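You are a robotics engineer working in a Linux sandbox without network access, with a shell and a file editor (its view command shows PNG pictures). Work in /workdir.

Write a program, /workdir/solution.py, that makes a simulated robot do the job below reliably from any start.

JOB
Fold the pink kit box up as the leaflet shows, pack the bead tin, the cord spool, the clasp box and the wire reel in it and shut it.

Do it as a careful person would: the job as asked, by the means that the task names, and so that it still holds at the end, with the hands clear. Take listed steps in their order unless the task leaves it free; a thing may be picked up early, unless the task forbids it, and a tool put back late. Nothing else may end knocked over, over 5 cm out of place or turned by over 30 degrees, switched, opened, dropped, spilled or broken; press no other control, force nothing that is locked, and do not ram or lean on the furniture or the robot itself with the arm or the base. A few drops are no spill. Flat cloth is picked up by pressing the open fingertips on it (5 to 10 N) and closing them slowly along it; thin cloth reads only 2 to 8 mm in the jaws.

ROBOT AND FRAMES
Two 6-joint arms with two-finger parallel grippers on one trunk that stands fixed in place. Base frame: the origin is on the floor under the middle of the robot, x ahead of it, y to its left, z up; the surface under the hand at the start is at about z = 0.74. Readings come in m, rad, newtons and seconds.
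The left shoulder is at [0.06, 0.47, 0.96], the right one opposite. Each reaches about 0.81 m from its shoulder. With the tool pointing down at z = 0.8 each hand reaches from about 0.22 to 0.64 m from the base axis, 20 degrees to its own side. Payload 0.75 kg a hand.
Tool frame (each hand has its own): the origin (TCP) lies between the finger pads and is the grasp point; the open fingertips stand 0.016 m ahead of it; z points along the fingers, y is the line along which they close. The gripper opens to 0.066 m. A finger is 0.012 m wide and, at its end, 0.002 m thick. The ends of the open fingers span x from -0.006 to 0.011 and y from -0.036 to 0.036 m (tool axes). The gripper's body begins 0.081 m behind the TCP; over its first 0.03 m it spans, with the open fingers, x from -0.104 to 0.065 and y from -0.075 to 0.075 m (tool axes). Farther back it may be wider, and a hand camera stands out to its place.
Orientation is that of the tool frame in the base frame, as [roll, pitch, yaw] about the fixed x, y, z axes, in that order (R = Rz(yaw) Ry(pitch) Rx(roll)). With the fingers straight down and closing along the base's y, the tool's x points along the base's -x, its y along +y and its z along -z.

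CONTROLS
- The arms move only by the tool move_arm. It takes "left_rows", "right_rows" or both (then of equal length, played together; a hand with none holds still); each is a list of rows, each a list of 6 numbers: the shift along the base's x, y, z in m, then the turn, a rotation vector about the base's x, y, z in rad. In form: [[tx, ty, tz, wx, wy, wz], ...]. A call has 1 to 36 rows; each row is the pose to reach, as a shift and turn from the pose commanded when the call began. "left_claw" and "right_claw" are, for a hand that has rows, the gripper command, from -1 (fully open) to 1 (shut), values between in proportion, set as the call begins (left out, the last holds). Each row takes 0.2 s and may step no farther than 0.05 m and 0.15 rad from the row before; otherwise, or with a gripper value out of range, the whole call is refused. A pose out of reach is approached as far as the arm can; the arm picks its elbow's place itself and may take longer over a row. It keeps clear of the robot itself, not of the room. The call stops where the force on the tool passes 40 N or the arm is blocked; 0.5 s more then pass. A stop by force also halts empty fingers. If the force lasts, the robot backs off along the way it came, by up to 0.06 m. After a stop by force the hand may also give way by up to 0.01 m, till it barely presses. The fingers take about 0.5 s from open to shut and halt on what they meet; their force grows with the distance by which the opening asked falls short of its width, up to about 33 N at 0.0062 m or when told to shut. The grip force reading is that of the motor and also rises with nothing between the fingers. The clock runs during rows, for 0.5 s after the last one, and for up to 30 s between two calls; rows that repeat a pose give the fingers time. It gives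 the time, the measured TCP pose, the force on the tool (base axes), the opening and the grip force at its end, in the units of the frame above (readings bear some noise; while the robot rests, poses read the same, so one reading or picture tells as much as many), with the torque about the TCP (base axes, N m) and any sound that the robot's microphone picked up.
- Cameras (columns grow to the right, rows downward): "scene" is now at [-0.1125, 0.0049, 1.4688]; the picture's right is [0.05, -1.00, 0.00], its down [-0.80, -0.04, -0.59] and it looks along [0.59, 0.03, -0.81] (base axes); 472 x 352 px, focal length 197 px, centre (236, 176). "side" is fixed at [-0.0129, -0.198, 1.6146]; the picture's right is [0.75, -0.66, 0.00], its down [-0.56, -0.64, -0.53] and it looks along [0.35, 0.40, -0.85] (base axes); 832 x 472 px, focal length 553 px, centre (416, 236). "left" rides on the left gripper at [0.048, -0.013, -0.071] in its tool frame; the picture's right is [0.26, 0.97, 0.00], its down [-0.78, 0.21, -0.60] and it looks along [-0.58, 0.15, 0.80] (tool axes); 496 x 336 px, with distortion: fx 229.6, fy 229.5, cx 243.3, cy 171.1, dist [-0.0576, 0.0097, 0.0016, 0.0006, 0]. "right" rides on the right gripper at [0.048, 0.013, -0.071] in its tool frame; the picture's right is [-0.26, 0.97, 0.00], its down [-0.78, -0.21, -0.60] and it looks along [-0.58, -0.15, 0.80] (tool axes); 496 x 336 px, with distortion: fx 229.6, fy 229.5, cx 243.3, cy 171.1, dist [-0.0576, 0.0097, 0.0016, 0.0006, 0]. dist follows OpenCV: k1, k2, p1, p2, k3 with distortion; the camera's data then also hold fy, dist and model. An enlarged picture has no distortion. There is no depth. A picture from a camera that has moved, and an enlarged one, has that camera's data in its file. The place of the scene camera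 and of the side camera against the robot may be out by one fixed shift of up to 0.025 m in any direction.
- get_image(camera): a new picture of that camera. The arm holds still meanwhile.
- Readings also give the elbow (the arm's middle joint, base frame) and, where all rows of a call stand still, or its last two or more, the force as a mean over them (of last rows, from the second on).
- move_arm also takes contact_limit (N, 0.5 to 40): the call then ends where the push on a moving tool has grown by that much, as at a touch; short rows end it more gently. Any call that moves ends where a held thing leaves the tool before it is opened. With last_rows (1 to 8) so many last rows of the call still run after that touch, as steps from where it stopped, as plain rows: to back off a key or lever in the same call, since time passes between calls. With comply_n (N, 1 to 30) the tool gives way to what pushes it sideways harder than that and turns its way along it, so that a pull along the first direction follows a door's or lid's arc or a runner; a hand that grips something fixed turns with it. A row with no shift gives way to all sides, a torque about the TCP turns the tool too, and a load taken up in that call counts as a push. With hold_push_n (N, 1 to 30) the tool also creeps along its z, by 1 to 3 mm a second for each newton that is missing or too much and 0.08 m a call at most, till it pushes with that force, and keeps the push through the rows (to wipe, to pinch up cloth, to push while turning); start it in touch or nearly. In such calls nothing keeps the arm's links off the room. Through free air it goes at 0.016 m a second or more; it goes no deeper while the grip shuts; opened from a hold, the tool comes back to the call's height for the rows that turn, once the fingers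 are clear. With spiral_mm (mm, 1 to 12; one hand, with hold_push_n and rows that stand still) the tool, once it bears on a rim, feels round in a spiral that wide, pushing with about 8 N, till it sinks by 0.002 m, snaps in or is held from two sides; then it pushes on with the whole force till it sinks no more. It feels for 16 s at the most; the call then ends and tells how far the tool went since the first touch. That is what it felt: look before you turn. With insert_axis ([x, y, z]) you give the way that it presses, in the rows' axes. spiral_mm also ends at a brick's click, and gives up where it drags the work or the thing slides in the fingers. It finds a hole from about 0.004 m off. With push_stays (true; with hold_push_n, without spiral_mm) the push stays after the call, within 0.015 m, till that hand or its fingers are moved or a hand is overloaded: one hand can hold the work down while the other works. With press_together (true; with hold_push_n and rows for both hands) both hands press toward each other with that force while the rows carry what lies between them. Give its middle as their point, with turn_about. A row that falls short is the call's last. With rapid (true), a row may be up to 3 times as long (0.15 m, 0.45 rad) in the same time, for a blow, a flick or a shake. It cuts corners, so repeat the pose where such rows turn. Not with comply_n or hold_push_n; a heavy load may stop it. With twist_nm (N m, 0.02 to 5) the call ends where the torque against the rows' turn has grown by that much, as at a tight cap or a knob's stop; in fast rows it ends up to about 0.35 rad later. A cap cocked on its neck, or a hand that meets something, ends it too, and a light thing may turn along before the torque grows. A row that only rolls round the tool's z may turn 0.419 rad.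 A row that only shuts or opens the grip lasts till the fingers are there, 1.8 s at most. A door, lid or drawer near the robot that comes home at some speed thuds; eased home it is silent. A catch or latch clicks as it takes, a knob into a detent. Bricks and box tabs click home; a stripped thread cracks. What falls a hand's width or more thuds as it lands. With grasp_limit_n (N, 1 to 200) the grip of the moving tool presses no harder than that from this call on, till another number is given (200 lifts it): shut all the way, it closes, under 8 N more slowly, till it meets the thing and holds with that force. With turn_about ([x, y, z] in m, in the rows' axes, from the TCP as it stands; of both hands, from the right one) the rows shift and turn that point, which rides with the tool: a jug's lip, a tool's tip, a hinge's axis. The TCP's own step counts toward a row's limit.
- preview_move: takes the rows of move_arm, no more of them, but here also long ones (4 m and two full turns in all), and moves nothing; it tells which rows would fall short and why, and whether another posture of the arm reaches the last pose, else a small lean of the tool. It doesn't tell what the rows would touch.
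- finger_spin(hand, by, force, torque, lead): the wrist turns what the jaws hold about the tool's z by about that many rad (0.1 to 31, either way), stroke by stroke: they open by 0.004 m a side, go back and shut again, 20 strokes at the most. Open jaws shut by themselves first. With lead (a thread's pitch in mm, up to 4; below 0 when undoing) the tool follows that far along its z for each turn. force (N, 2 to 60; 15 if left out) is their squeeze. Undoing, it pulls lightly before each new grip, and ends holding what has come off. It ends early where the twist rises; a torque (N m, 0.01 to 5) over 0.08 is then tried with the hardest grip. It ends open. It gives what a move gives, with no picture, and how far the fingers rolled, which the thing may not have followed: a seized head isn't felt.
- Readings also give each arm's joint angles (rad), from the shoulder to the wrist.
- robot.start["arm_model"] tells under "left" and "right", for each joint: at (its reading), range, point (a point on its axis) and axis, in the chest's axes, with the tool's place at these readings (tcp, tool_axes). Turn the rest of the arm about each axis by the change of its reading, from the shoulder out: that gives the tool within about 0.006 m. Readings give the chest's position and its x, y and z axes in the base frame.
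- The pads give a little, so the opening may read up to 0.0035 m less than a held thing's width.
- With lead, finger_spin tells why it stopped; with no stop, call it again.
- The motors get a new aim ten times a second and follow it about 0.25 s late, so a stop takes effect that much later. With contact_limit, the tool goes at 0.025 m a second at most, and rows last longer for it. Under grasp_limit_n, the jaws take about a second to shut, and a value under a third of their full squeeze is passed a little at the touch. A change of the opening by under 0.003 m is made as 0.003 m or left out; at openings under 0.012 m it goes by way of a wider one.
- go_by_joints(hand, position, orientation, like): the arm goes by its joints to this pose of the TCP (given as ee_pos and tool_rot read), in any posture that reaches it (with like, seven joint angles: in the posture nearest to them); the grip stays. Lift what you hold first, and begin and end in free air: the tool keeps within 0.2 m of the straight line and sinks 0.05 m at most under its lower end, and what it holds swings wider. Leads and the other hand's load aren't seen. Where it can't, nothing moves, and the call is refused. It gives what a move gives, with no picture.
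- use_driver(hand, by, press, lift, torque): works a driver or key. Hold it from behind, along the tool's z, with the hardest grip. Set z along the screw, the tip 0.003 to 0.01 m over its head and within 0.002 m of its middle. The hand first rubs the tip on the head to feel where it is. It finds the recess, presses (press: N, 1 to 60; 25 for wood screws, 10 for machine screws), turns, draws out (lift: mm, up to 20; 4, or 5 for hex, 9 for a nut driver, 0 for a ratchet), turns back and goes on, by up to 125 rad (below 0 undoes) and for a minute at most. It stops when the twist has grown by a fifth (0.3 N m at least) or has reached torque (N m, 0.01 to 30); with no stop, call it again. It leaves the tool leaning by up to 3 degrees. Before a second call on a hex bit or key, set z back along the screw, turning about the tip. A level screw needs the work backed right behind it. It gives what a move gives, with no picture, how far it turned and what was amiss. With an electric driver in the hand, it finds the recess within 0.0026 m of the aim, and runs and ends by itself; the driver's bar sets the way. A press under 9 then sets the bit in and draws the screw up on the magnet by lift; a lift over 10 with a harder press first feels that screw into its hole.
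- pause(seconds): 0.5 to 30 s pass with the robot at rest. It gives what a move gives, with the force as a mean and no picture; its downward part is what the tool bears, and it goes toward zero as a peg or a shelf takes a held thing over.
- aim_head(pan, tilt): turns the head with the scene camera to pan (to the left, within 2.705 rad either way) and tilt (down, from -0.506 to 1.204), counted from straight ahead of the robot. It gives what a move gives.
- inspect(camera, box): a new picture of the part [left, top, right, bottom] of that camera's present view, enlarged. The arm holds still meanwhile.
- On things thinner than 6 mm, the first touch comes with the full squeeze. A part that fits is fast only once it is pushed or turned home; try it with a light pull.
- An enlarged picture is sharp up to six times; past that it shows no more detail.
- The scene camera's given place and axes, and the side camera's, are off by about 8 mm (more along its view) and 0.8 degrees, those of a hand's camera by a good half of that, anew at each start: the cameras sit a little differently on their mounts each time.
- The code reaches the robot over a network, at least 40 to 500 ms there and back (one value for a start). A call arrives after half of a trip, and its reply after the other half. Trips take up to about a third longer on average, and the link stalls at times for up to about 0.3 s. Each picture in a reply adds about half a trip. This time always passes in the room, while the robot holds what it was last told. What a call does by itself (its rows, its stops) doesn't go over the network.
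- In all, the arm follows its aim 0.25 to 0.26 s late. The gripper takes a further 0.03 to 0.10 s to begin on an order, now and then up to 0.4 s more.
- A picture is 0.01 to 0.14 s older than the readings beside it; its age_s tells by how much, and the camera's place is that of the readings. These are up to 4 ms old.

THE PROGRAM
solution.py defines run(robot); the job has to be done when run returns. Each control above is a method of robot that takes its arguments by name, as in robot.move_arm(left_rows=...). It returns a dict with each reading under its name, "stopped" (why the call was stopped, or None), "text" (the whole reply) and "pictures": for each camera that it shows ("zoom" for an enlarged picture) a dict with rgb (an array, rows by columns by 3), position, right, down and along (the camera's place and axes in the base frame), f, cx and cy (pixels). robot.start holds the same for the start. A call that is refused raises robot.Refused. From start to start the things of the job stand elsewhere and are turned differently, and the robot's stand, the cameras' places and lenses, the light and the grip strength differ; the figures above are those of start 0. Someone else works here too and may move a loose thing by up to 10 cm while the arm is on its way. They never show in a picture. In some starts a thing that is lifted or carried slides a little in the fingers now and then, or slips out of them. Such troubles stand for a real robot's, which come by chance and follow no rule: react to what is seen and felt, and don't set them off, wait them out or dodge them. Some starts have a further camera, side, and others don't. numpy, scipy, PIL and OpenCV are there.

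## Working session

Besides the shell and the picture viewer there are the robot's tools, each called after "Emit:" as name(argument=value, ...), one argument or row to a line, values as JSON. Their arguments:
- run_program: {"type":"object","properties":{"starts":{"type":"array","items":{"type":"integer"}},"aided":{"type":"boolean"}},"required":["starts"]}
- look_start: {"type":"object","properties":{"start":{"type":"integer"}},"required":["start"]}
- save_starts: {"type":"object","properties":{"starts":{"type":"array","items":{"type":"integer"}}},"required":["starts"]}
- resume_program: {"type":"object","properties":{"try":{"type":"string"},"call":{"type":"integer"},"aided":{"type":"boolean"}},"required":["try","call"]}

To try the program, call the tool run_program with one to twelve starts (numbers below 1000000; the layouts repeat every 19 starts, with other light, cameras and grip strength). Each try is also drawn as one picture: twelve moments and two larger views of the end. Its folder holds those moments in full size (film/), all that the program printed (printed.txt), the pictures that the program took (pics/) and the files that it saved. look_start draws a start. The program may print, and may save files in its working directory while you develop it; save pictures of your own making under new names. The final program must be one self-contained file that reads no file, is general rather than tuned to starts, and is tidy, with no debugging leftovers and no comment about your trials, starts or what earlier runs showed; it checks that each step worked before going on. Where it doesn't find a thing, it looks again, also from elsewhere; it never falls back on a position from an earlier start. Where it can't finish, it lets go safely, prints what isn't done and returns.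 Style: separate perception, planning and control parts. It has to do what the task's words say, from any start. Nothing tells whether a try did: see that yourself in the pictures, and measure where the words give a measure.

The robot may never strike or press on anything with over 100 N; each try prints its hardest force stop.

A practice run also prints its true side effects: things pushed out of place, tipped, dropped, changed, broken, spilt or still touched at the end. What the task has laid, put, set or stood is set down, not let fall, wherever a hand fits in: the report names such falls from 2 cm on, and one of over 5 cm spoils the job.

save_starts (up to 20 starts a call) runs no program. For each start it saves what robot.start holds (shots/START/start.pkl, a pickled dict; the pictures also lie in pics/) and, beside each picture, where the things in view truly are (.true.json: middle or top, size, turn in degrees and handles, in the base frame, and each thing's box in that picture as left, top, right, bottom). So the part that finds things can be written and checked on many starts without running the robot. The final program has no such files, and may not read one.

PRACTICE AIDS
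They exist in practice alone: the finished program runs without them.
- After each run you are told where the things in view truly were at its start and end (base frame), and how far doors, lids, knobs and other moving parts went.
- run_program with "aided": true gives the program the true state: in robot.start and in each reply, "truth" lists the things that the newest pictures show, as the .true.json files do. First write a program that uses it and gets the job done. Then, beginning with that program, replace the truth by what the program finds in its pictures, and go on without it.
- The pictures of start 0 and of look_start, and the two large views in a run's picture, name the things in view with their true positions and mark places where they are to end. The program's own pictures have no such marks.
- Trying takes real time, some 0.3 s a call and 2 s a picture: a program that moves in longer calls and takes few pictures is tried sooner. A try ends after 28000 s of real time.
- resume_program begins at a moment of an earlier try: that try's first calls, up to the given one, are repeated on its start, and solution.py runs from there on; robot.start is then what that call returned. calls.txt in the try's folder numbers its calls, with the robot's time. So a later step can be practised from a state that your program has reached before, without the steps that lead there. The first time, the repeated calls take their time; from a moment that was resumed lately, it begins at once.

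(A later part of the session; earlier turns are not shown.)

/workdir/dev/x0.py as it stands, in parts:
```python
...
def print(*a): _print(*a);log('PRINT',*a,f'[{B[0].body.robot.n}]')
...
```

```bash
cd /workdir && cat dev/src/50_plan.py && cat dev/devkit.py | head -120
```

```text
# ======================================================================== planning

Way = namedtuple("Way", "tip rotation force", defaults=(np.zeros(3),))
OPEN, SHUT = 66 * MM, 0.0
FENCE_GAP, GRASP_ROOM = 31 * MM, 18 * MM
CREASE_SPRING = 0.55  # N m for each radian of a first fold and each metre of crease


def lean(box, tilt=0, toward=0, spin=180):
    """Tool axes from degrees in the box's frame: the azimuth of the tool's x, then the fingers' tilt and its way."""
    hinge = np.array([np.sin(toward * DEG), -np.cos(toward * DEG), 0])
    return box.axes @ turn(hinge * tilt * DEG) @ turn(EZ * (spin + 180) * DEG) @ DOWN


def shifted(way, shift):
    return Way(way.tip + shift, way.rotation)


def swung(way, centre, vector):
    """A pose turned about a point."""
    rotation = turn(vector)
    return way._replace(tip=centre + rotation @ (way.tip - centre), rotation=rotation @ way.rotation)


def reaching(model, tip, least=0):
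    """The most upright pose at a point that the arm reaches with ease, or None."""
    heading = np.arctan2(*(tip - model.shoulder)[1::-1])
    for tilt in range(least, 41, 5):
        rotation = turn(EZ * heading) @ turn(-EY * tilt * DEG) @ turn(-EZ * heading) @ DOWN
        q = model.solve(tip, rotation)
        if comfortable(q) and q[2] > 0.8:
            return Way(tip, rotation)
    return None


def easier(model, way):
    """Of a pose and its twin with the fingers swapped, the one that rolls the wrist less."""
    return min((way, way._replace(rotation=way.rotation @ turn(EZ * np.pi))),
               key=lambda twin: abs(model.solve(*twin[:2])[5]))


def board_push(model, board, goal):
    """Start and end of a push with open fingers on an edge, or astride a corner, of the goods board.

    A push goes nearly square to the edge or along the diagonal, so it may be the first of two legs.
    """
    shift = goal - board.xy
    heading = np.arctan2(shift[1], shift[0])
    eighth = round((heading - board.yaw) / (45 * DEG))
    facing = board.yaw + eighth * 45 * DEG
    forward, course, second = (turn(EZ * angle)[:, 0] for angle in (
        facing, np.clip(heading, facing - 0.2, facing + 0.2), facing + np.copysign(0.65, heading - facing)))
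    length = np.linalg.solve(np.column_stack([course, second])[:2], shift)[0]
    behind = (BOARD_HALF * np.sqrt(2) - OPEN / 2 if eighth % 2 else BOARD_HALF) + 6.5 * MM
    tip = np.append(board.xy, TABLE) - behind * forward
    slope = 0.22 if np.linalg.norm((tip - model.shoulder)[:2]) > 0.54 else 0
    touch = easier(model, Way(tip, tool_frame(-EZ - slope * forward, forward)))
    return shifted(touch, -0.012 * forward), shifted(touch, length * course)


class Stroke:
    """The arc on which a fingertip pushes a panel round its crease.

    Each key holds an angle of the crease, the spot on the flat blank that the fingertip follows there
    (millimetres) and the hand's lean (degrees). Of open fingers, the lower one pushes.
    """

    def __init__(self, box, panel, keys, gap=SHUT):
        self.box, self.name, self.panel = box, panel, PANELS[panel]
        self.keys, self.gap = np.array(keys, float), gap
        lower = -np.sign(lean(box, *self.keys[0, 3:])[2, 1])
        self.points = finger_points(gap, [lower] if gap else [1, -1])
        self.blade = EY * lower * gap / 2
        self.along = np.cross(EZ, self.panel.outward)
        spot = np.append(self.keys[-1, 1:3], 0) * MM
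        self.face = next(panel.corners for panel in PANELS.values() if within(panel.corners, spot[None]))
        self.radius = (spot - self.panel.pivot) @ self.panel.outward
        self.spring = (CREASE_SPRING * np.ptp(self.panel.corners @ self.along)
                       / np.ptp(self.panel.corners @ self.panel.outward))

    def way(self, angle, push=0.0):
        x, y, *hand = (np.interp(angle / DEG, self.keys[:, 0], column) for column in self.keys[:, 1:].T)
        box, rotation = self.box.folded({self.name: angle}), lean(self.box, *hand)
        return Way(box.on(self.name, [x * MM, y * MM, 0]) - rotation @ self.blade, rotation,
                   push * box.placement(self.name)[0][:, 2])

    def arc(self, start, end, push=0.0):
        count = int(abs(end - start) * self.radius / (6 * MM)) + 1
        return [self.way(angle, push) for angle in np.linspace(start, end, count + 1)[1:]]

    def pushed(self, way):
        """The angle to which the fingers push the panel in a pose."""
        rotation, shift = self.box.placement(self.panel.parent)
        local = (way.tip + self.points @ way.rotation.T - shift) @ rotation - self.panel.pivot
        out, up = local @ self.panel.outward, local[:, 2]
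        radius = np.hypot(out, up)
        flat = self.panel.pivot + np.outer(local @ self.along, self.along) + np.outer(radius, self.panel.outward)
        touching = within(self.face, flat)
        touching[0] = True
        angles = wrap(np.arctan2(up, out) - np.pi / 2) + np.pi / 2 + CARD / 2 / radius
        return angles[touching].max()

    def angle_for(self, wanted):
        """How far round its arc the fingertip has to go to push the panel to an angle."""
        angle = wanted
        for _ in range(12):
            angle += 0.6 * (wanted - self.pushed(self.way(angle)))
        return angle


def roll_way(box, wall, roll, gap):
    """Pose in which the right hand's far finger pushes the front wall and its inner wall to angles in degrees."""
    folded = box.folded({"front wall": wall * DEG, "wall top": min(0.7 * roll, 90) * DEG,
                         "inner wall": max(0.3 * roll, roll - 90) * DEG})
    touch = folded.on("inner wall", MM * np.array([-156, -30, -1.4]))
    behind = 18 * MM * max(0, np.sin((115 - wall - roll) * DEG)) + 1.8 * MM + gap / 2
    push = np.interp(roll, (0, 15, 35, 60), (2, 5.5, 5.5, 4)) * folded.placement("inner wall")[0][:, 2]
    return Way(touch - behind * box.axes[:, 0], lean(box, spin=270), push)


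def front_grip(box, y, spin, height=24):
    return Way(box.at(-68.3, y, height), lean(box, spin=spin))


def fence_way(box, tilt, x=-73, height=32):
    """Pose with the right hand's lower fingertip on the front wall and its upper one over that wall."""
    rotation = lean(box, tilt, 0, 90)
    return Way(box.at(x, 0, height) + rotation[:, 1] * FENCE_GAP / 2, rotation)


def swing_way(box, back, lid, push=0):
    """Pose in which two fingertips push the back wall and the lid from behind to angles in degrees."""
    x, tilt = (np.interp(back + lid, (45, 66, 88, 135, 156), values)
               for values in ((226, 222, 188, 182, 172), (46, 42, 38, 30, 24)))
    folded = box.folded({"back wall": back * DEG, "lid": lid * DEG})
    behind = 1.4 + 5.5 * abs(np.sin((back + lid + tilt) * DEG))
    return Way(folded.on("lid", MM * np.array([x, 0, -behind])), lean(box, tilt, 180, 0),
               push * folded.placement("lid")[0][:, 2])


def tuck_way(box, lid, flap, push=0, off=1.4):
    """Pose with the right hand's lower fingertip on the flap and its upper one over the lid; angles in degrees."""
    folded = box.folded({"back wall": 90 * DEG, "lid": lid * DEG, "lid flap": flap * DEG})
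    rotation = lean(box, 45, 0, 90)
    return Way(folded.on("lid flap", MM * np.array([279, 0, -off])) + rotation[:, 1] * FENCE_GAP / 2, rotation,
               push * box.axes[:, 0])


def lid_press_way(box):
    return Way(box.at(-52, 0, 50), lean(box, 2, 180, 90))


def slab_points(place, length, width, height):
    """Points all over the top of a flat thing; one that is as wide as long and small counts as round."""
    x, y = (grid.ravel() for grid in np.meshgrid(*(np.linspace(-size / 2, size / 2, int(size / 0.004))
                                                   for size in (length, width))))
    keep = np.hypot(x, y) <= (length / 2 + MM if length == width < 0.1 else 1)
    return np.column_stack([x, y, 0 * x])[keep] @ turn(EZ * place.yaw).T + [*place.xy, place.foot + height]


def box_points(box):
    """Points all over the panels, but for the floor."""
    flat = np.pad(np.mgrid[-0.175:0.295:0.004, -0.135:0.135:0.004].reshape(2, -1).T, ((0, 0), (0, 1)))
    return np.vstack([box.on(name, flat[within(panel.corners, flat)])
                      for name, panel in PANELS.items() if panel.parent])


def plan_grasp(model, name, goods, board, box):
    """The pose in which to take a good with most room for the fingers, and its width between them."""
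    good, (length, width) = goods[name], MM * np.array(GOODS[name])
    near = [slab_points(place, *MM * np.array(GOODS[other]), GOODS_HEIGHT)
            for other, place in goods.items() if other != name] + [box_points(box)]
    if good.foot < BOARD_TOP:
        near.append(slab_points(board, 2 * BOARD_HALF, 2 * BOARD_HALF, BOARD_TOP - TABLE))
    obstacles, upright = cKDTree(np.vstack(near)), reaching(model, np.append(good.xy, good.foot + 3 * MM))
    require(upright, f"the {name} is out of reach")
    if length == width:
        turns = [(box.yaw + angle * DEG, width) for angle in range(-90, 90, 15)]
    else:
        turns = [(wrap(2 * good.yaw + k * np.pi) / 2, size) for k, size in enumerate((width, length))]
    grasps = []
    for angle, size in turns:
        way = Way(upright.tip, upright.rotation @ turn(-EZ * angle))
        room = obstacles.query(way.tip + finger_points(size + GRASP_ROOM, [1, -1]) @ way.rotation.T)[0].min()
        grasps.append((min(room, 9 * MM) - abs(angle) * MM - 0.2 * size, way, size))
    return max(grasps, key=lambda grasp: grasp[0])[1:]


def slot_distances(box, goods):
    """For each good, how far it lies from each of the slots in the box."""
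    return {name: np.array([np.linalg.norm(good.xy - box.at(*slot, 0)[:2]) for slot in SLOTS])
            for name, good in goods.items()}


def line(model, start, end, step=0.03, turn_step=0.11):
    """Way points on a straight line; the tool turns as it would if the joints went straight there."""
    a, b = model.solve(*start[:2]), model.solve(*end[:2])
    swing = turn_vector(end.rotation @ start.rotation.T)
    count = max(1, int(np.ceil(np.linalg.norm(end.tip - start.tip) / step - 1e-6)))
    while True:
        shares = np.arange(count + 1) / count
        if np.linalg.norm(swing) < 0.6:
            rotations = [turn(swing * s) @ start.rotation for s in shares]
        else:
            rotations = [model.tip_pose(a + (b - a) * s)[1] for s in shares]
        if all(np.linalg.norm(turn_vector(r @ before.T)) <= turn_step for before, r in zip(rotations, rotations[1:])):
            return [Way(start.tip + (end.tip - start.tip) * s, r, start.force + (end.force - start.force) * s)
                    for s, r in zip(shares[1:], rotations[1:])]
        count += 1 + count // 6


def comfortable(q):
    """Whether joint angles keep clear of their stops, a straight elbow and a straight wrist."""
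    return 0.55 < q[2] < 2.9 and q[1] < 1.19 and abs(q[3]) < 2.6 and 0.3 < q[4] < 2.12 and abs(q[5]) < 2.9


def survey_poses(model, box, others, count, random):
    """Varied hand poses, clear of other things, from which the hand's camera sees much of the flat blank's outline."""
    rim = box.on("floor", np.pad(OUTLINE_POINTS.data[::40], ((0, 0), (0, 1))))
    poses = []
    for _ in range(20000):
        tip = box.at(random.uniform(-120, 140), random.uniform(-140, 140), random.uniform(70, 150))
        heading = np.arctan2(*(tip - model.shoulder)[1::-1])
        rotation = (turn(EZ * heading) @ turn([random.uniform(-0.6, 0.6), random.uniform(-0.8, 0.3), 0])
                    @ turn(EZ * random.uniform(-2.4, 2.4)) @ DOWN)
        q = model.solve(tip, rotation)
        palm = (tip - 0.13 * rotation[:, 2])[:2]
        if (not comfortable(q) or q[2] < 0.7 or abs(q[3]) > 1.4 or q[4] < 0.5 or palm[0] < 0.3
                or (np.linalg.norm(others - palm, axis=1) < 0.16).any()):
            continue
        rays = (rim - tip) @ rotation - [0.045, 0, -0.087]
        ahead, aside = np.arctan2(-rays[:, 0], rays[:, 2]), np.arctan2(rays[:, 1], np.hypot(rays[:, 0], rays[:, 2]))
        in_view = (ahead > 0.1) & (ahead < 1.2) & (np.abs(aside) < np.where(ahead < 0.45, 0.7, 0.3))
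        if in_view.mean() > 0.3:
            poses.append((q, Way(tip, rotation)))
            if len(poses) == 12 * count:
                break
    chosen = poses[:1]
    while len(chosen) < min(count, len(poses)):
        chosen.append(max(poses, key=lambda pose: min(
            np.linalg.norm((pose[0] - q) * [4, 2, 1.5, 1, 1, 0.6]) for q, _ in chosen)))
    return [way for _, way in sorted(chosen, key=lambda pose: pose[0][5] + pose[0][3])]


import pickle,base64,zlib,traceback,time
np.set_printoptions(precision=1,suppress=True,linewidth=170)
_F=open('out.txt','w')
def log(*a,_p=print): _p(*a,file=_F,flush=True)
class Spy:
    def __init__(s,r,n=0): s.r=r;s.n=n;s.start=r.start;s.Refused=r.Refused;s.truth={};s.t=0
    def __getattr__(s,k):
        f=getattr(s.r,k)
        def g(**kw):
            s.n+=1;r=f(**kw);s.t=r.get('t',s.t);s.last=r
            if k in('inspect','get_image'): s.truth={t['name'].replace('pink kit box ',''):t for t in r.get('truth',[])}
            else:
                for l in r['text'].split('\n'):
                    if not l.startswith(('t:','left_','right_','chest','head','left joints','right joints','stops so far')): log('   >>',s.n,l)
            return r
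        return g
    def state(s):
        b=s.truth.get('pink kit box',{})
        if not b: return f"[{s.n} t{s.t:.0f}]"
        return f"[{s.n} t{s.t:.0f}] "+' '.join(f"{''.join(w[0] for w in k.split())}={v['now']:.0f}" for k,v in sorted(s.truth.items()) if 'now' in v and abs(v['now'])>0.9)+f" tilt {b.get('tilt')}"
def _plain(o):
    if type(o).__module__ in('builtins','numpy') or isinstance(o,np.generic):
        if isinstance(o,dict): return {k:_plain(v) for k,v in o.items()}
        if type(o) in(list,tuple): return type(o)(_plain(v) for v in o)
        return o
    if isinstance(o,Spy): return {'__spy__':o.n}
    if isinstance(o,tuple): return {'__nt__':type(o).__name__,'v':[_plain(v) for v in o]}
    return {'__cls__':type(o).__name__,'id':id(o),'d':_plain(o.__dict__)}
def _build(o,spy,memo):
    if isinstance(o,dict):
        if '__spy__' in o: spy.n=o['__spy__'];return spy
        if '__nt__' in o: return globals()[o['__nt__']](*[_build(v,spy,memo) for v in o['v']])
        if '__cls__' in o:
            if o['id'] not in memo:
                x=memo[o['id']]=object.__new__(globals()[o['__cls__']]);x.__dict__.update(_build(o['d'],spy,memo))
            return memo[o['id']]
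        return {k:_build(v,spy,memo) for k,v in o.items()}
    if type(o) in(list,tuple): return type(o)(_build(v,spy,memo) for v in o)
    return o
def checkpoint(name,obj,spy):
    pickle.dump(_plain(obj),open(f'ck_{name}.pkl','wb'));log('CHECKPOINT',name,'call',spy.n)
def restore(spy): return _build(pickle.loads(zlib.decompress(base64.b64decode(STATE))),spy,{})
def run(robot):
    try: main(Spy(robot))
    except Exception: log(traceback.format_exc());print('EXC')
def verbose(pics=False,q=False):
    f=Body.play
    def play(self,aims,o,c):
        try: return f(self,aims,o,c)
        finally:
            R=self.robot;b=B[0].box
            T=[f"{s[0]} {b.local(self.arms[s].pose.tip)} e{(self.arms[s].pose.tip-self.arms[s].target.tip)@b.axes/MM} g{self.arms[s].gap/MM:.0f} F{(np.array(R.last[s+'_ft_force'])@b.axes).round()}"+(f" q{np.round(R.last[s+'_joint angles'],1).tolist()}" if q else '') for s in aims]
            n=R.n
            if pics: self.look(np.vstack(box_solids(b)));T.append(R.state())
            log(' .',n,where().split('<')[0],*T)
    Body.play=play
```

```bash
cd /workdir && cat > solution.py <<'E'
import numpy as np
def run(robot):
    s=robot.start
    print(s['right_ee_pos'],s['right_tool_rot'],s['right_finger_gap'],s['right_ft_force'])
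    for cam in ('right','side','scene'):
        try: r=robot.get_image(camera=cam)
        except robot.Refused as e: print(e);continue
    for t in r.get('truth',[]):
        if any(k in t['name'] for k in('reel','tin','spool','clasp')) or t['name']=='pink kit box': print({k:v for k,v in t.items() if k!='box'})
    b=[t for t in r['truth'] if 'reel' in t['name']]
    if b:
        k=[v for kk,v in b[0].items() if isinstance(v,list) and len(v)==4][0]
        robot.inspect(camera='scene',box=[max(0,k[0]-30),max(0,k[1]-30),min(472,k[2]+30),min(352,k[3]+30)])
E
python3 -c "import ast;ast.parse(open('/workdir/solution.py').read())"
```

```text
(no output)
```

Emit:
resume_program(
  try="086_start118",
  call=481,
  aided=true,
)

```text
start 118: the program crashed; ended at 863 s after 3 calls; force stops 0; side effects: kit board was pushed out of place; kit wire is still touched; picture: runs/087_start118/film.png
truly, at the start (base frame, m): pink kit box middle [0.353, -0.049, 0.741], turned -80.0 degrees; bead tin middle [0.499, -0.306, 0.759], turned -88.0 degrees; pink kit box inside top [0.354, -0.048, 0.743], turned -80.0 degrees; cord spool middle [0.495, -0.226, 0.759], turned -88.0 degrees; clasp box middle [0.415, -0.229, 0.759], turned -88.0 degrees; wire reel middle [0.419, -0.309, 0.758], turned -88.0 degrees; pink kit box front wall middle [0.259, -0.065, 0.741], turned to -0.0 degrees (shut 90.0, open 0.0); pink kit box wall top middle [0.232, -0.07, 0.741], turned to -0.0 degrees (shut 90.0, open 0.0); pink kit box left front ear middle [0.237, 0.043, 0.741], turned to -0.0 degrees (shut 90.0, open 0.0); pink kit box left side middle [0.333, 0.06, 0.741], turned to 0.0 degrees (shut 90.0, open 0.0); pink kit box inner wall middle [0.206,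 -0.075, 0.741], turned to -0.0 degrees (shut 90.0, open 0.0); pink kit box right front ear middle [0.276, -0.174, 0.741], turned to -0.0 degrees (shut 90.0, open 0.0); pink kit box right side middle [0.372, -0.157, 0.741], turned to 0.0 degrees (shut 90.0, open 0.0); pink kit box back wall middle [0.446, -0.032, 0.741], turned to -0.0 degrees (shut 90.0, open 0.0); pink kit box left back ear middle [0.426, 0.076, 0.741], turned to 0.0 degrees (shut 90.0, open 0.0); goods board middle [0.457, -0.268, 0.745], turned -88.0 degrees
truly, at the end (base frame, m): pink kit box middle [0.355, -0.024, 0.741], turned -88.0 degrees; bead tin middle [0.456, -0.416, 0.759], turned -87.0 degrees; pink kit box inside top [0.357, -0.023, 0.743], turned -88.0 degrees; cord spool middle [0.386, -0.055, 0.752], turned -87.0 degrees; clasp box middle [0.382, 0.009, 0.752], turned 3.0 degrees; wire reel middle [0.376, -0.423, 0.792], turned -87.0 degrees; goods board middle [0.414, -0.378, 0.745], turned -87.0 degrees; pink kit box left side middle [0.352, 0.063, 0.765], turned to 88.8 degrees (shut 90.0, open 0.0); pink kit box left front ear middle [0.285, 0.032, 0.766], turned to 89.6 degrees (shut 90.0, open 0.0); pink kit box right side middle [0.359, -0.111, 0.765], turned to 88.8 degrees (shut 90.0, open 0.0); pink kit box left lid wing middle [0.499, 0.064, 0.833], turned to 89.9 degrees (shut 90.0, open 0.0); pink kit box left back ear middle [0.423, 0.039, 0.766], turned to 87.4 degrees (shut 90.0, open 0.0); pink kit box right lid wing middle [0.505, -0.101, 0.833], turned to 88.9 degrees (shut 90.0, open 0.0); pink kit box right back ear middle [0.426, -0.082, 0.766], turned to 88.9 degrees (shut 90.0, open 0.0); pink kit box wall top middle [0.287, -0.026, 0.789], turned to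 79.8 degrees (shut 90.0, open 0.0); pink kit box right front ear middle [0.289, -0.084, 0.766], turned to 89.6 degrees (shut 90.0, open 0.0)
truly, parts that move: pink kit box front wall turns from 90 (shut) to 0 (open) degrees: -0 at the start, -0 to 90.8 on the way, 89.5 at the end; pink kit box wall top turns from 90 (shut) to 0 (open) degrees: -0 at the start, -0.1 to 98.5 on the way, 79.8 at the end; pink kit box left front ear turns from 90 (shut) to 0 (open) degrees: -0 at the start, -27.9 to 151.1 on the way, 89.6 at the end; pink kit box left side turns from 90 (shut) to 0 (open) degrees: 0 at the start, -0.2 to 146.4 on the way, 88.8 at the end; pink kit box inner wall turns from 90 (shut) to 0 (open) degrees: -0 at the start, -0 to 108.3 on the way, 99.2 at the end; pink kit box right front ear turns from 90 (shut) to 0 (open) degrees: -0 at the start, -30.5 to 149.4 on the way, 89.6 at the end; pink kit box right side turns from 90 (shut) to 0 (open) degrees: 0 at the start, 0 to 147.3 on the way, 88.8 at the end; pink kit box back wall turns from 90 (shut) to 0 (open) degrees: -0 at the start, -1.6 to 89 on the way, 41.7 at the end
[0.3807, -0.4217, 0.8142] [3.116, 0.042, 3.141] 0.0428 [-0.4, -0.2, -4.2]
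{'name': 'pink kit box', 'centre': [0.355, -0.024, 0.741], 'size': [0.173, 0.143, 0.003], 'yaw': -88.0, 'tilt': 0, 'foot_top_z': [0.74, 0.743]}
{'name': 'bead tin', 'centre': [0.456, -0.416, 0.759], 'size': [0.044, 0.044, 0.018], 'yaw': -87.0, 'tilt': 0, 'foot_top_z': [0.75, 0.768]}
{'name': 'cord spool', 'centre': [0.386, -0.055, 0.752], 'size': [0.04, 0.04, 0.018], 'yaw': -87.0, 'tilt': 0, 'foot_top_z': [0.743, 0.761]}
{'name': 'clasp box', 'centre': [0.382, 0.009, 0.752], 'size': [0.046, 0.034, 0.018], 'yaw': 3.0, 'tilt': 0, 'foot_top_z': [0.743, 0.761]}
{'name': 'wire reel', 'centre': [0.376, -0.423, 0.792], 'size': [0.044, 0.044, 0.017], 'yaw': -87.0, 'tilt': 1, 'foot_top_z': [0.783, 0.801]}
Traceback (most recent call last):
  File "solution.py", line 12, in run
    k=[v for kk,v in b[0].items() if isinstance(v,list) and len(v)==4][0]
      ~~~~~~~~~~~~~~~~~~~~~~~~~~~~~~~~~~~~~~~~~~~~~~~~~~~~~~~~~~~~~~~~^^^
IndexError: list index out of range
```

```bash
cd /workdir && cat dev/src/70_job.py dev/src/85_shut.py
```

```text
# ======================================================================== the job: making room

# Places as the robot has them: of the goods board while it is out of the way, and of the box, with its yaw in degrees.
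BOARD_ASIDE = (0.40, -0.39)
MIDDLE, NEAR = (0.384, 0.0, 0), (0.315, 0.0, 0)
FRONT_PLACE, FLAP_PLACE = (0.402, 0.0, 0), (0.32, 0.05, -25)
TRAY_PLACES = {"right": MIDDLE, "left": (0.384, -0.045, 0)}
WING_PLACES = {"right": NEAR, "left": (0.325, -0.09, 15)}
PACKING_PLACE, SHUTTING_PLACE = (0.35, -0.03, 0), (0.34, 0.03, 90)


def get_bearings(bench):
    """Finds the flat box and, by its known shape, the true pose of the scene camera; then what else is there."""
    body = bench.body
    for side in SIDES:
        body.unwind(side)
    for pan, tilt in ((0.0, 0.95), (0.15, 1.05), (-0.15, 0.85)):
        body.aim_head(pan, tilt)
        box = find_blank(body.scene)
        sighting = box and sight_blank(bench.blank_rim(box), body.scene.axes, body.scene.position, box)
        if sighting and sighting.good:
            break
    else:
        raise Failed("the flat box was not found")
    body.scene.axes, body.scene.position = box.axes @ sighting.axes, box.origin + box.axes @ sighting.position
    bench.box, bench.board = box, None
    bench.see_board()
    bench.others = other_things(body.scene, box, bench.board)


def calibrate(bench, side, count):
    """Measures an arm's errors with its own camera over the flat box."""
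    body, model = bench.body, bench.body.arms[side].model
    box, shots = bench.box, []
    for way in survey_poses(model, box, bench.others, count, bench.random):
        body.go(side, way, way, gap=OPEN)
        view = body.survey(side)
        shots.append(Shot(view, card_rim(view), box))
    body.park(side, at=AWAY)
    bench.see_blank()
    require(box.distance(bench.box) < 2 * MM, "the box has moved")
    bench.shots[side] += shots
    require(shots and calibrate_arm(model, body.mount(side), bench.shots[side]) >= count - 1,
            "too few pictures agree")


def slide_board(bench, goal, tolerance):
    """Pushes the goods board by its edge with the right hand's open fingers, just clear of the table."""
    body, arm = bench.body, bench.body.arms["right"]
    for _ in range(6):
        bench.see_board()
        board = bench.board
        if (np.abs(goal - board.xy) < tolerance).all():
            return
        start, end = board_push(arm.model, board, goal)
        body.hover("right", start, OPEN)
        bench.see_board()
        require(np.linalg.norm(bench.board.xy - board.xy) < 0.008, "the goods board has moved")
        bench.board_home = bench.board_home or board
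        body.press({"right": start}, 5)
        lift = (np.clip(arm.pose.tip[2] - TABLE, -3 * MM, 3 * MM) + 5 * MM) * EZ
        body.go("right", arm.pose, shifted(start, lift + 0.004 * EZ), shifted(start, lift), step=0.004)
        body.go("right", shifted(end, lift), shifted(end, lift + 0.008 * unit(start.tip - end.tip)), step=0.009)
        body.park("right", at=AWAY)
        bench.board = board._replace(xy=board.xy + (end.tip - start.tip)[:2])
    raise Failed("the goods board did not slide")


def push_board_aside(bench):
    slide_board(bench, bench.spot(*BOARD_ASIDE), (0.05, 0.025))


def drag_blank(bench, goal):
    """Slides the flat box under both hands, or under the nearer one where the other does not reach."""
    body, box = bench.body, bench.box
    starts, ends = ({side: reaching(body.arms[side].model, place.at(30, 110 * sign, 3), least=10)
                     for side, sign in SIDES.items()} for place in (box, goal))
    if not all(starts.values()) or bench.angle("left side", "right side") > 10:
        side = "left" if box.y > goal.y else "right"
        starts, ends = ({side: reaching(body.arms[side].model, place.at(0, 0, 3))} for place in (box, goal))
        require(starts[side], "the box is out of reach")
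    for side, way in starts.items():
        body.hover(side, way, SHUT)
    bench.check_box()
    bench.box = goal
    body.drag(starts, ends, 11)


def slide_tray(bench, place, tolerance=0.025):
    """Brings the open box to a place, by a side wall if one stands."""
    for _ in range(6):
        goal = bench.box_at(*place)
        if bench.box.distance(goal) < tolerance:
            return
        standing = [side for side in SIDES if bench.angle(side + " side") > 60]
        if standing:
            side = max(standing, key=lambda side: SIDES[side] * (bench.box.y - goal.y))
            set_down(bench.body, side, lift_by_side(bench, side, -42, 12 * MM, place))
        else:
            drag_blank(bench, goal)
        bench.body.park(at=AWAY)
        bench.see_box()
    raise Failed("the box did not slide")


def centre_blank(bench):
    bench.see_blank()
    slide_tray(bench, MIDDLE, 0.02)
    bench.see_blank()


# ======================================================================== the job: shutting


def turn_box(bench):
    """Slides the box round by its front wall until that faces the right hand, which keeps hold."""
    body, arm, start, end = bench.body, bench.body.arms["right"], bench.box, bench.box_at(*SHUTTING_PLACE)
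    take_box(bench, "right", front_grip(start, 0, 90, 32))
    places = np.linspace([start.x, start.y, start.yaw], [end.x, end.y, end.yaw], 18)
    for leg in np.split(places, 3):
        bench.box = Box(*leg[3], start.angles)
        body.follow({"right": [shifted(front_grip(Box(*place), 0, 90, 32), 2 * MM * EZ) for place in leg]})
        require(arm.gap > 5 * MM, "the box slipped")
    hold = arm.gripped_at = front_grip(end, 0, 90, 32)
    body.go("right", hold, hold._replace(force=-6 * EZ))
    bench.box = end
    bench.see_box("back wall", "lid flap")
    require(abs(bench.box.local(arm.pose.tip)[0] - end.local(hold.tip)[0]) < 5, "the box slipped")


def swing_lid(bench):
    """The left hand brings the lid over until its wings are in, while the right one keeps the box from sliding."""
    body, box = bench.body, bench.box
    bent, start = bench.angle("lid"), bench.angle("back wall", "lid") - 2

    def swing(totals, push):
        return [swing_way(box, min(total - bent, 90), max(bent, total - 90), push * (total >= 90)) for total in totals]
    scoop = swing(np.linspace(start, max(start, 110), 22), 3)
    beyond = shifted(scoop[0], 0.04 * box.axes[:, 0])
    body.hover("left", beyond, OPEN, 0.19)
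    body.go("left", beyond, scoop[0], step=0.015)
    bench.expect({"back wall": KEPT * 90, "lid": KEPT * 60})
    body.follow({"left": scoop})
    body.go("right", front_grip(box, 0, 90, 32))
    body.go("right", fence_way(box, 0), gap=FENCE_GAP, grasp_limit_n=200)
    body.follow({"right": [fence_way(box, tilt) for tilt in range(6, 61, 6)]})
    body.follow({"left": swing(range(112, 149, 4), 3.5)})
    body.go("right", fence_way(box, 60, -115, 38), step=0.008)
    body.follow({"left": swing(range(150, 159, 2), 4)})
    bench.expect({"back wall": 90, "lid": 67})
    bench.see_box("lid", "lid flap")
    require(bench.angle("lid") > 58, "the lid is stuck")


def tuck_flap(bench):
    """The right hand takes the lid over, bends the flap against the left one as a backstop and guides it in."""
    body, box, left, right = bench.body, bench.box, bench.body.arms["left"], bench.body.arms["right"]
    ahead = box.axes[:, 0]
    over, on = (tuck_way(box, bench.angle("lid"), bench.angle("lid flap"), off=off) for off in (16, -2))
    body.go("right", shifted(over, -0.03 * ahead), over, step=0.012)
    body.go("right", on, step=0.004)
    stop = Way(box.at(78, 0, 36), lean(box, 35, 180, 0))
    body.go("left", body.raised("left", 0.09), step=0.005)
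    body.go("left", Way(box.at(90, 0, 75), stop.rotation), shifted(stop, 0.009 * ahead), step=0.012)
    body.go("left", stop, step=0.004)
    body.follow({"left": [stop._replace(force=-push * ahead) for push in (1.5, 3, 4.5)],
                 "right": [tuck_way(box, 65, flap, push) for flap, push in ((78, 1.5), (93, 3), (106, 4.5))]})
    lack = (right.target.tip - right.pose.tip + left.pose.tip - left.target.tip) @ ahead
    push = np.clip(4.5 + 0.5 * lack / MM, 2, 9)
    body.follow({"left": [stop._replace(force=-push * ahead)],
                 "right": [tuck_way(box, lid, 106, push) for lid in range(65, 78, 2)]})
    require(right.pose.tip[2] - right.target.tip[2] < 0.011, "the flap did not go in")
    tucked = right.target
    upper = tucked.tip + tucked.rotation[:, 1] * FENCE_GAP / 2
    body.follow({"left": [stop._replace(force=-push * share * ahead) for share in (0.66, 0.33, 0)],
                 "right": [swung(tucked._replace(force=tucked.force * max(0, 1 - angle / 18)), upper,
                                 angle * DEG * box.axes[:, 1]) for angle in np.linspace(6, 45, 7)]})
    body.go("left", shifted(stop, 0.03 * ahead))
    body.park("left")
    bench.expect({"back wall": 87, "lid": 80, "lid flap": 90})
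    bench.see_box("lid")


def press_lid(bench):
    """One finger presses the lid down until the other rests on the front wall."""
    body = bench.body
    if body.arms["right"].target.tip[2] > TABLE + 0.1:
        body.hover("right", lid_press_way(bench.box), FENCE_GAP, 0.1)
        bench.check_box()
    body.go("right", shifted(lid_press_way(bench.box), 0.01 * EZ), step=0.004)
    body.press({"right": lid_press_way(bench.box)}, 12)
    body.wait(6)
    body.unpress("right")
    body.park("right", at=AWAY)
    bench.expect({"lid": 93})


def shut_lid(bench):
    if bench.angle("back wall", "lid") < 165:
        require(bench.angle("lid") < 30, "the lid has sprung open")
        turn_box(bench)
        swing_lid(bench)
        tuck_flap(bench)
    press_lid(bench)


def is_shut(bench):
    bench.see_box("back wall", "lid", "lid flap")
    return bench.angle("back wall") > 80 and bench.angle("back wall", "lid") > 176


def return_board(bench):
    """Pushes the shut box to the left, off the place where the goods board lay, and the board back there."""
    body = bench.body
    if not bench.board_home:
        return
    bench.see_box()
    box = bench.box
    shift = bench.board_home.xy[1] + 0.2 - box.y
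    if shift > 0.01:
        touch = easier(body.arms["right"].model, Way(box.at(-78, 0, 22), lean(box, 30, 0)))
        before = shifted(touch, -0.012 * box.axes[:, 0])
        body.hover("right", before, OPEN)
        bench.check_box()
        bench.box = Box(box.x, box.y + shift, box.yaw, box.angles)
        body.go("right", before, shifted(touch, shift * EY), shifted(before, shift * EY), step=0.009)
        body.park("right", at=AWAY)
        bench.see_box()
        require(bench.box.y > box.y + shift - 0.015, "the box did not slide")
    slide_board(bench, bench.board_home.xy, 0.02)
```

```bash
cd /workdir && cat dev/src/75_fold.py
```

```text
# ======================================================================== the job: folding
# Folded card springs back to a little over half of its angle, so most creases are pushed far past square.

BLADE_GAP, BLADE_TILT = 56 * MM, 50
BLADE_SPINS = {"left": -8, "right": 180}
LIFTING_GRIPS = {side: (10 * sign, 90 * sign) for side, sign in SIDES.items()}
# An ear is first pushed low and near its end, where it folds sooner than its side wall tips.
EAR_KEYS = {"front": [(30, -118, 100, 20, -100, -90), (70, -113, 106, 20, -65, -160), (100, -111, 110, 23, -25, -180)],
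            "back": [(35, 115, 100, 28, -85, 90), (110, 111, 110, 20, -125, 90)]}
KEPT, TABS = 0.58, 2
TRAY = {"front wall": 89.5, "wall top": 80, "inner wall": 99, "left side": 89, "right side": 89,
        "left front ear": 90, "right front ear": 90}


def lift_by_ear(bench, side):
    """Raises the flat box by the edges of a front ear, about which it may turn; gives the pose in which to let go."""
    body, x, rise = bench.body, -127.5, 40
    way = Way(bench.box.at(x, 109.7 * SIDES[side], 0), lean(bench.box))
    body.hover(side, way, 42 * MM)
    bench.check_box()
    aim = body.line_up(side, shifted(way, 0.006 * EZ))
    body.go(side, shifted(aim, -0.007 * EZ), step=0.002)
    require(28 * MM < body.grip(side, SHUT, 10) < 39 * MM, "the ear was missed")
    body.go(side, shifted(way, rise * MM * EZ), step=0.005, carrying=True)
    bench.see_box(pitch=rise / (FAR_END - x))
    return shifted(way, 0.010 * EZ)


def lift_by_side(bench, side, x, rise, place):
    """Brings the box to a place by a standing side wall and raises its front; gives the pose in which to let go."""
    body, box, sign = bench.body, bench.box, SIDES[side]

    def grip(box):
        return Way(box.on(side + " side", MM * np.array([x, 110 * sign, 0])),
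                   lean(box, 90 - bench.angle(side + " side"), -90 * sign))

    def lifted(box, share):
        rolled = swung(grip(box), box.at(x, 86.5 * sign, 0), -sign * 3 * DEG * box.axes[:, 0])
        return swung(rolled, box.at(FAR_END, 0, 0), share * rise / ((FAR_END - x) * MM) * box.axes[:, 1])
    above = shifted(grip(box), -0.035 * grip(box).rotation[:, 2])
    body.hover(side, above, 24 * MM)
    bench.check_box()
    body.go(side, above, grip(box), step=0.012)
    require(body.grip(side, SHUT, 20) > MM, "the side wall was missed")
    bench.box = bench.box_at(*place)
    body.go(side, lifted(box, 0.2), lifted(bench.box, 1), step=0.005)
    return lifted(bench.box, 0.25)


def take_box(bench, side, way):
    """Grips the tray's double front wall."""
    bench.body.hover(side, way, 24 * MM)
    bench.check_box()
    bench.body.go(side, way, step=0.012)
    require(5 * MM < bench.body.grip(side, SHUT, 25) < 14 * MM, "the front wall was missed")


def carry_by_front(bench, side, place):
    take_box(bench, side, front_grip(bench.box, *LIFTING_GRIPS[side]))
    box = bench.box = bench.box_at(*place)
    way = front_grip(box, *LIFTING_GRIPS[side])
    raised = swung(shifted(way, 0.010 * EZ), box.at(-73, 0, 10), -4 * DEG * box.axes[:, 1])
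    bench.body.go(side, shifted(bench.body.arms[side].target, 0.006 * EZ), raised, step=0.008)
    return swung(way, box.at(-73, 0, 0), -2 * DEG * box.axes[:, 1])


def lift_by_front(bench, side, place):
    """Brings the tray to a place and raises the lid off the table; gives the pose in which to let go.

    Where the hand does not reach the tray, the other one first brings it nearer.
    """
    body, other = bench.body, OTHER[side]
    if not comfortable(body.arms[side].model.solve(*front_grip(bench.box, *LIFTING_GRIPS[side], 75)[:2])):
        set_down(body, other, carry_by_front(bench, other, NEAR))
        body.park(other)
        bench.see_box()
    return carry_by_front(bench, side, place)


def set_down(body, side, release):
    body.go(side, release, step=0.006)
    body.grip(side, max(body.arms[side].gap + 7 * MM, 20 * MM))
    body.go(side, shifted(release, -0.04 * release.rotation[:, 2]), step=0.012)


def hold_down(bench, side, x, y, hand, gap=SHUT, force=20):
    """Leans on a spot of the box, which may lie tilted on the other hand's fingertip; hand is as lean takes it."""
    bench.body.hover(side, Way(bench.box.at(x, y, 3), lean(bench.box, *hand)), gap)
    before = bench.box
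    bench.see_box(least=0.35)
    require(np.linalg.norm(bench.box.at(x, y, 0) - before.at(x, y, 0)) < 0.02, "the box has moved")
    bench.body.press({side: Way(bench.box.at(x, y, 3), lean(bench.box, *hand))}, force)


def get_under(bench, side, panel, keys, lift, hold):
    """Slides a fingertip under a panel; the other hand raises the box for that if need be, and then holds it down.

    Gives the stroke, and the angle on it at which the fingertip is.
    """
    body, helper = bench.body, OTHER[side]
    start = max(0, bench.box.angles[panel] - 25 * DEG)
    release = None if start else lift()
    stroke = Stroke(bench.box, panel, keys, BLADE_GAP)
    under = shifted(stroke.way(start), 5 * MM * EZ)
    before = shifted(under, 0.03 * SIDES[side] * bench.box.axes[:, 1])
    body.hover(side, before, BLADE_GAP)
    body.go(side, shifted(before, 0.012 * EZ))
    require(start or body.arms[helper].gap > MM, "the box slipped")
    body.go(side, before, under, step=0.006)
    if release:
        require(body.arms[helper].gap > MM, "the box slipped")
        set_down(body, helper, release)
        bench.expect({panel: 7 * MM / stroke.radius / DEG})
    hold_down(bench, helper, *hold)
    bench.see_box(panel)
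    stroke = Stroke(bench.box, panel, keys, BLADE_GAP)
    require(np.linalg.norm((stroke.way(start).tip - under.tip)[:2]) < 0.02, "the box has moved")
    return stroke, start + 6 * MM / stroke.radius


def crease(bench, side, stroke, start, angle, most):
    """Pushes a panel round to an angle with up to most newtons, lets the crease set and backs off."""
    body, arm = bench.body, bench.body.arms[side]
    end, push = stroke.angle_for(angle), stroke.spring * angle
    bench.expect({stroke.name: KEPT * angle / DEG})
    body.follow({side: stroke.arc(start, end, push)})
    for _ in range(7):
        lack = angle - stroke.pushed(arm.pose)
        if lack < 2 * DEG or push >= most:
            break
        q, aim = arm.drive(stroke.way(end, 1))
        give = stroke.way(end, 1).force @ arm.model.tip_jacobian(q) @ aim
        push = min(push + min(lack * stroke.radius / give, 6), most)
        body.follow({side: [stroke.way(end, push)]})
    body.wait(5)
    body.follow({side: [arm.target._replace(force=arm.target.force * share) for share in (0.6, 0.3)]
                 + stroke.arc(end, stroke.angle_for(0.45 * angle) - 5 * DEG)})


def raise_wall(bench, wall, keys, lift, hold, angle):
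    """Folds the front or back wall up by the panel beyond it, which stays in line with it."""
    body = bench.body
    stroke, start = get_under(bench, "right", wall, keys, lift, hold)
    bench.expect({wall: angle / 2 / DEG})
    body.follow({"right": stroke.arc(start, angle, 2)})
    body.wait(4)
    body.follow({"right": stroke.arc(angle, 42 * DEG)})
    body.go("right", shifted(body.arms["right"].target, -0.07 * bench.box.axes[:, 1]), PARK["right"])
    body.unpress("left")
    body.park("left")


def stands(bench, panel, least):
    bench.see_box(panel)
    return bench.angle(panel) > least


def fold_side(bench, side):
    body, helper, sign = bench.body, OTHER[side], SIDES[side]
    slide_tray(bench, TRAY_PLACES[side])
    if bench.angle(helper + " side") < 30:
        lift = partial(lift_by_ear, bench, helper)
    else:
        lift = partial(lift_by_side, bench, helper, -52, 44 * MM, TRAY_PLACES[side])
    keys = [(angle, -5, y * sign, BLADE_TILT, -90 * sign, BLADE_SPINS[side]) for angle, y in ((55, 120), (70, 125.5))]
    crease(bench, side, *get_under(bench, side, side + " side", keys, lift, (0, -5 * sign, (30, 90 * sign))),
           147 * DEG, 26)
    bench.expect({f"{side} {end} ear": -14 for end in ("front", "back")})
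    body.go(side, body.raised(side, 0.09))
    body.unpress(helper)
    body.park()


def open_ears(bench, side):
    """Looks at a standing side's ears; gives those that are not folded in."""
    bench.see_box(side + " side")
    bench.see_ears(side)
    return [ear for ear in (side + " back ear", side + " front ear") if bench.angle(ear) < 65]


def fold_ears(bench, side):
    body, helper, sign = bench.body, OTHER[side], SIDES[side]
    slide_tray(bench, TRAY_PLACES[side])
    ears = open_ears(bench, side)
    hold_down(bench, helper, 0, -22 * sign, (30, 90 * sign))
    for ear in ears:
        bench.see_box(side + " side")
        yielding = bench.box.folded({side + " side": bench.box.angles[side + " side"] - 11 * DEG})
        stroke = Stroke(yielding, ear, np.array(EAR_KEYS[ear.split()[1]]) * [1, 1, sign, 1, sign, sign])
        start = stroke.angle_for(yielding.angles[ear]) - 10 * DEG
        body.hover(side, stroke.way(start), SHUT)
        body.go(side, stroke.way(start), step=0.012)
        crease(bench, side, stroke, start, 138 * DEG, 6)
        body.go(side, body.raised(side))
    body.unpress(helper)
    body.park()


def raise_front(bench):
    slide_tray(bench, FRONT_PLACE, 0.045)
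    keys = [(angle, -156, -66, BLADE_TILT, toward, toward + 90) for angle, toward in ((0, 115), (23, 92))]
    raise_wall(bench, "front wall", keys, partial(lift_by_side, bench, "left", -42, 28 * MM, FRONT_PLACE),
               (14, 18, (30, -130), SHUT, 24), 88 * DEG)


def square_sides(bench):
    """Pushes both side walls upright, so that they stop the front wall before it can lever the ears in."""
    def ways(y):
        return {side: [Way(bench.box.at(0, y * sign, 37), lean(bench.box, 30, -90 * sign))]
                for side, sign in SIDES.items()}
    body = bench.body
    above = {side: [shifted(way, 0.04 * EZ)] for side, (way,) in ways(112).items()}
    body.go_both(above, gap=SHUT)
    bench.check_box()
    body.go_both(ways(112), step=0.014)
    body.go_both(ways(84), step=0.004)
    body.wait(3)
    body.go_both(ways(105), step=0.007)
    body.park("right")


def lock_wall(body, box):
    """Pinches the inner wall to the front wall and rocks it till its tabs click, with new, lower grips if need be."""
    def pinch(height, tilt=0):
        return Way(box.at(-67.5, -30, height), lean(box, tilt, 0, 270))
    body.clicks = 0
    for attempt, height in enumerate((15, 9, 9, 9, 9)):
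        if attempt:
            body.grip("right", body.arms["right"].gap + 8 * MM)
            body.go("right", pinch(height - 1), step=0.003)
        body.grip("right", SHUT)
        body.go("right", *(pinch(height, tilt) for tilt in (3, 6, 9, 9, 6, 3, 0, -4, -4, 0) * 2))
        if body.clicks >= TABS:
            break
    body.grip("right", 24 * MM)


def roll_front(bench):
    """Rolls the inner wall over the ears with the right hand's far finger, and locks it."""
    body, arm = bench.body, bench.body.arms["right"]
    require(bench.angle("wall top") < 30, "the rolled front wall has sprung back")
    slide_tray(bench, FRONT_PLACE, 0.045)
    square_sides(bench)
    hold_down(bench, "left", 14, 12, (30, -130), SHUT, 24)
    bench.see_box("front wall", "left side", "right side")
    box, start, gap = bench.box, bench.angle("front wall"), 43 * MM
    before = shifted(roll_way(box, start, 0, SHUT), -0.008 * box.axes[:, 0])
    body.hover("right", before, SHUT, 0.115)
    body.go("right", before, step=0.012)
    body.follow({"right": [roll_way(box, wall, 0, SHUT) for wall in np.linspace(start, 78, 8)]})
    body.go("right", roll_way(box, 78, 0, gap), step=0.008, gap=gap)
    bench.expect(TRAY)
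    body.follow({"right": [roll_way(box, min(angle, 91), max(angle - 91, 0), gap) for angle in range(81, 212, 5)]})
    require(arm.pose.tip[2] - arm.target.tip[2] < 14 * MM, "the inner wall does not go down")
    for roll, gap in ((140, 33 * MM), (160, 23 * MM)):
        body.go("right", roll_way(box, 91, roll, gap), step=0.004, gap=gap)
    body.go("right", Way(box.at(-63, -30, 14), arm.target.rotation), step=0.003)
    lock_wall(body, box)
    body.park("right")
    body.unpress("left")
    body.park("left")


def is_locked(bench):
    bench.see_box()
    return bench.angle("wall top") > 30 and bench.body.clicks >= TABS


def fold_on_lid(bench, side, panel, keys, angle, place, hold):
    body, helper, sign = bench.body, OTHER[side], SIDES[side]
    x, y, tilt, toward = hold
    crease(bench, side, *get_under(bench, side, panel, keys, partial(lift_by_front, bench, helper, place),
                                   (x, y, (tilt, toward, toward + 180), 50 * MM)), angle, 20)
    body.go(side, shifted(body.arms[side].target, 0.035 * sign * bench.box.axes[:, 1]), step=0.012)
    body.go(side, body.raised(side, 0.09))
    body.unpress(helper)
    body.park()


def fold_flap(bench):
    """The flap is left well short of square, so that its spring holds the shut lid."""
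    keys = [(angle, x, -54, BLADE_TILT, 112, 202) for angle, x in ((20, 281), (60, 283))]
    fold_on_lid(bench, "right", "lid flap", keys, 98 * DEG, FLAP_PLACE, (185, -10, 36, -35))


def fold_wing(bench, side):
    sign = SIDES[side]
    keys = [(angle, 197, y * sign, BLADE_TILT, -90 * sign, BLADE_SPINS[side]) for angle, y in ((55, 108), (70, 113.5))]
    fold_on_lid(bench, side, side + " lid wing", keys, 150 * DEG, WING_PLACES[side], (178, -12 * sign, 30, 90 * sign))


def raise_back(bench):
    """Turns the lid up like a page, so that the back wall folds up with it."""
    keys = [(angle, 160, -69, BLADE_TILT, 90, spin) for angle, spin in ((10, 180), (85, 265))]
    raise_wall(bench, "back wall", keys, partial(lift_by_front, bench, "left", PACKING_PLACE),
               (-8, 5, (20, -90, 90), 50 * MM), 90 * DEG)
```

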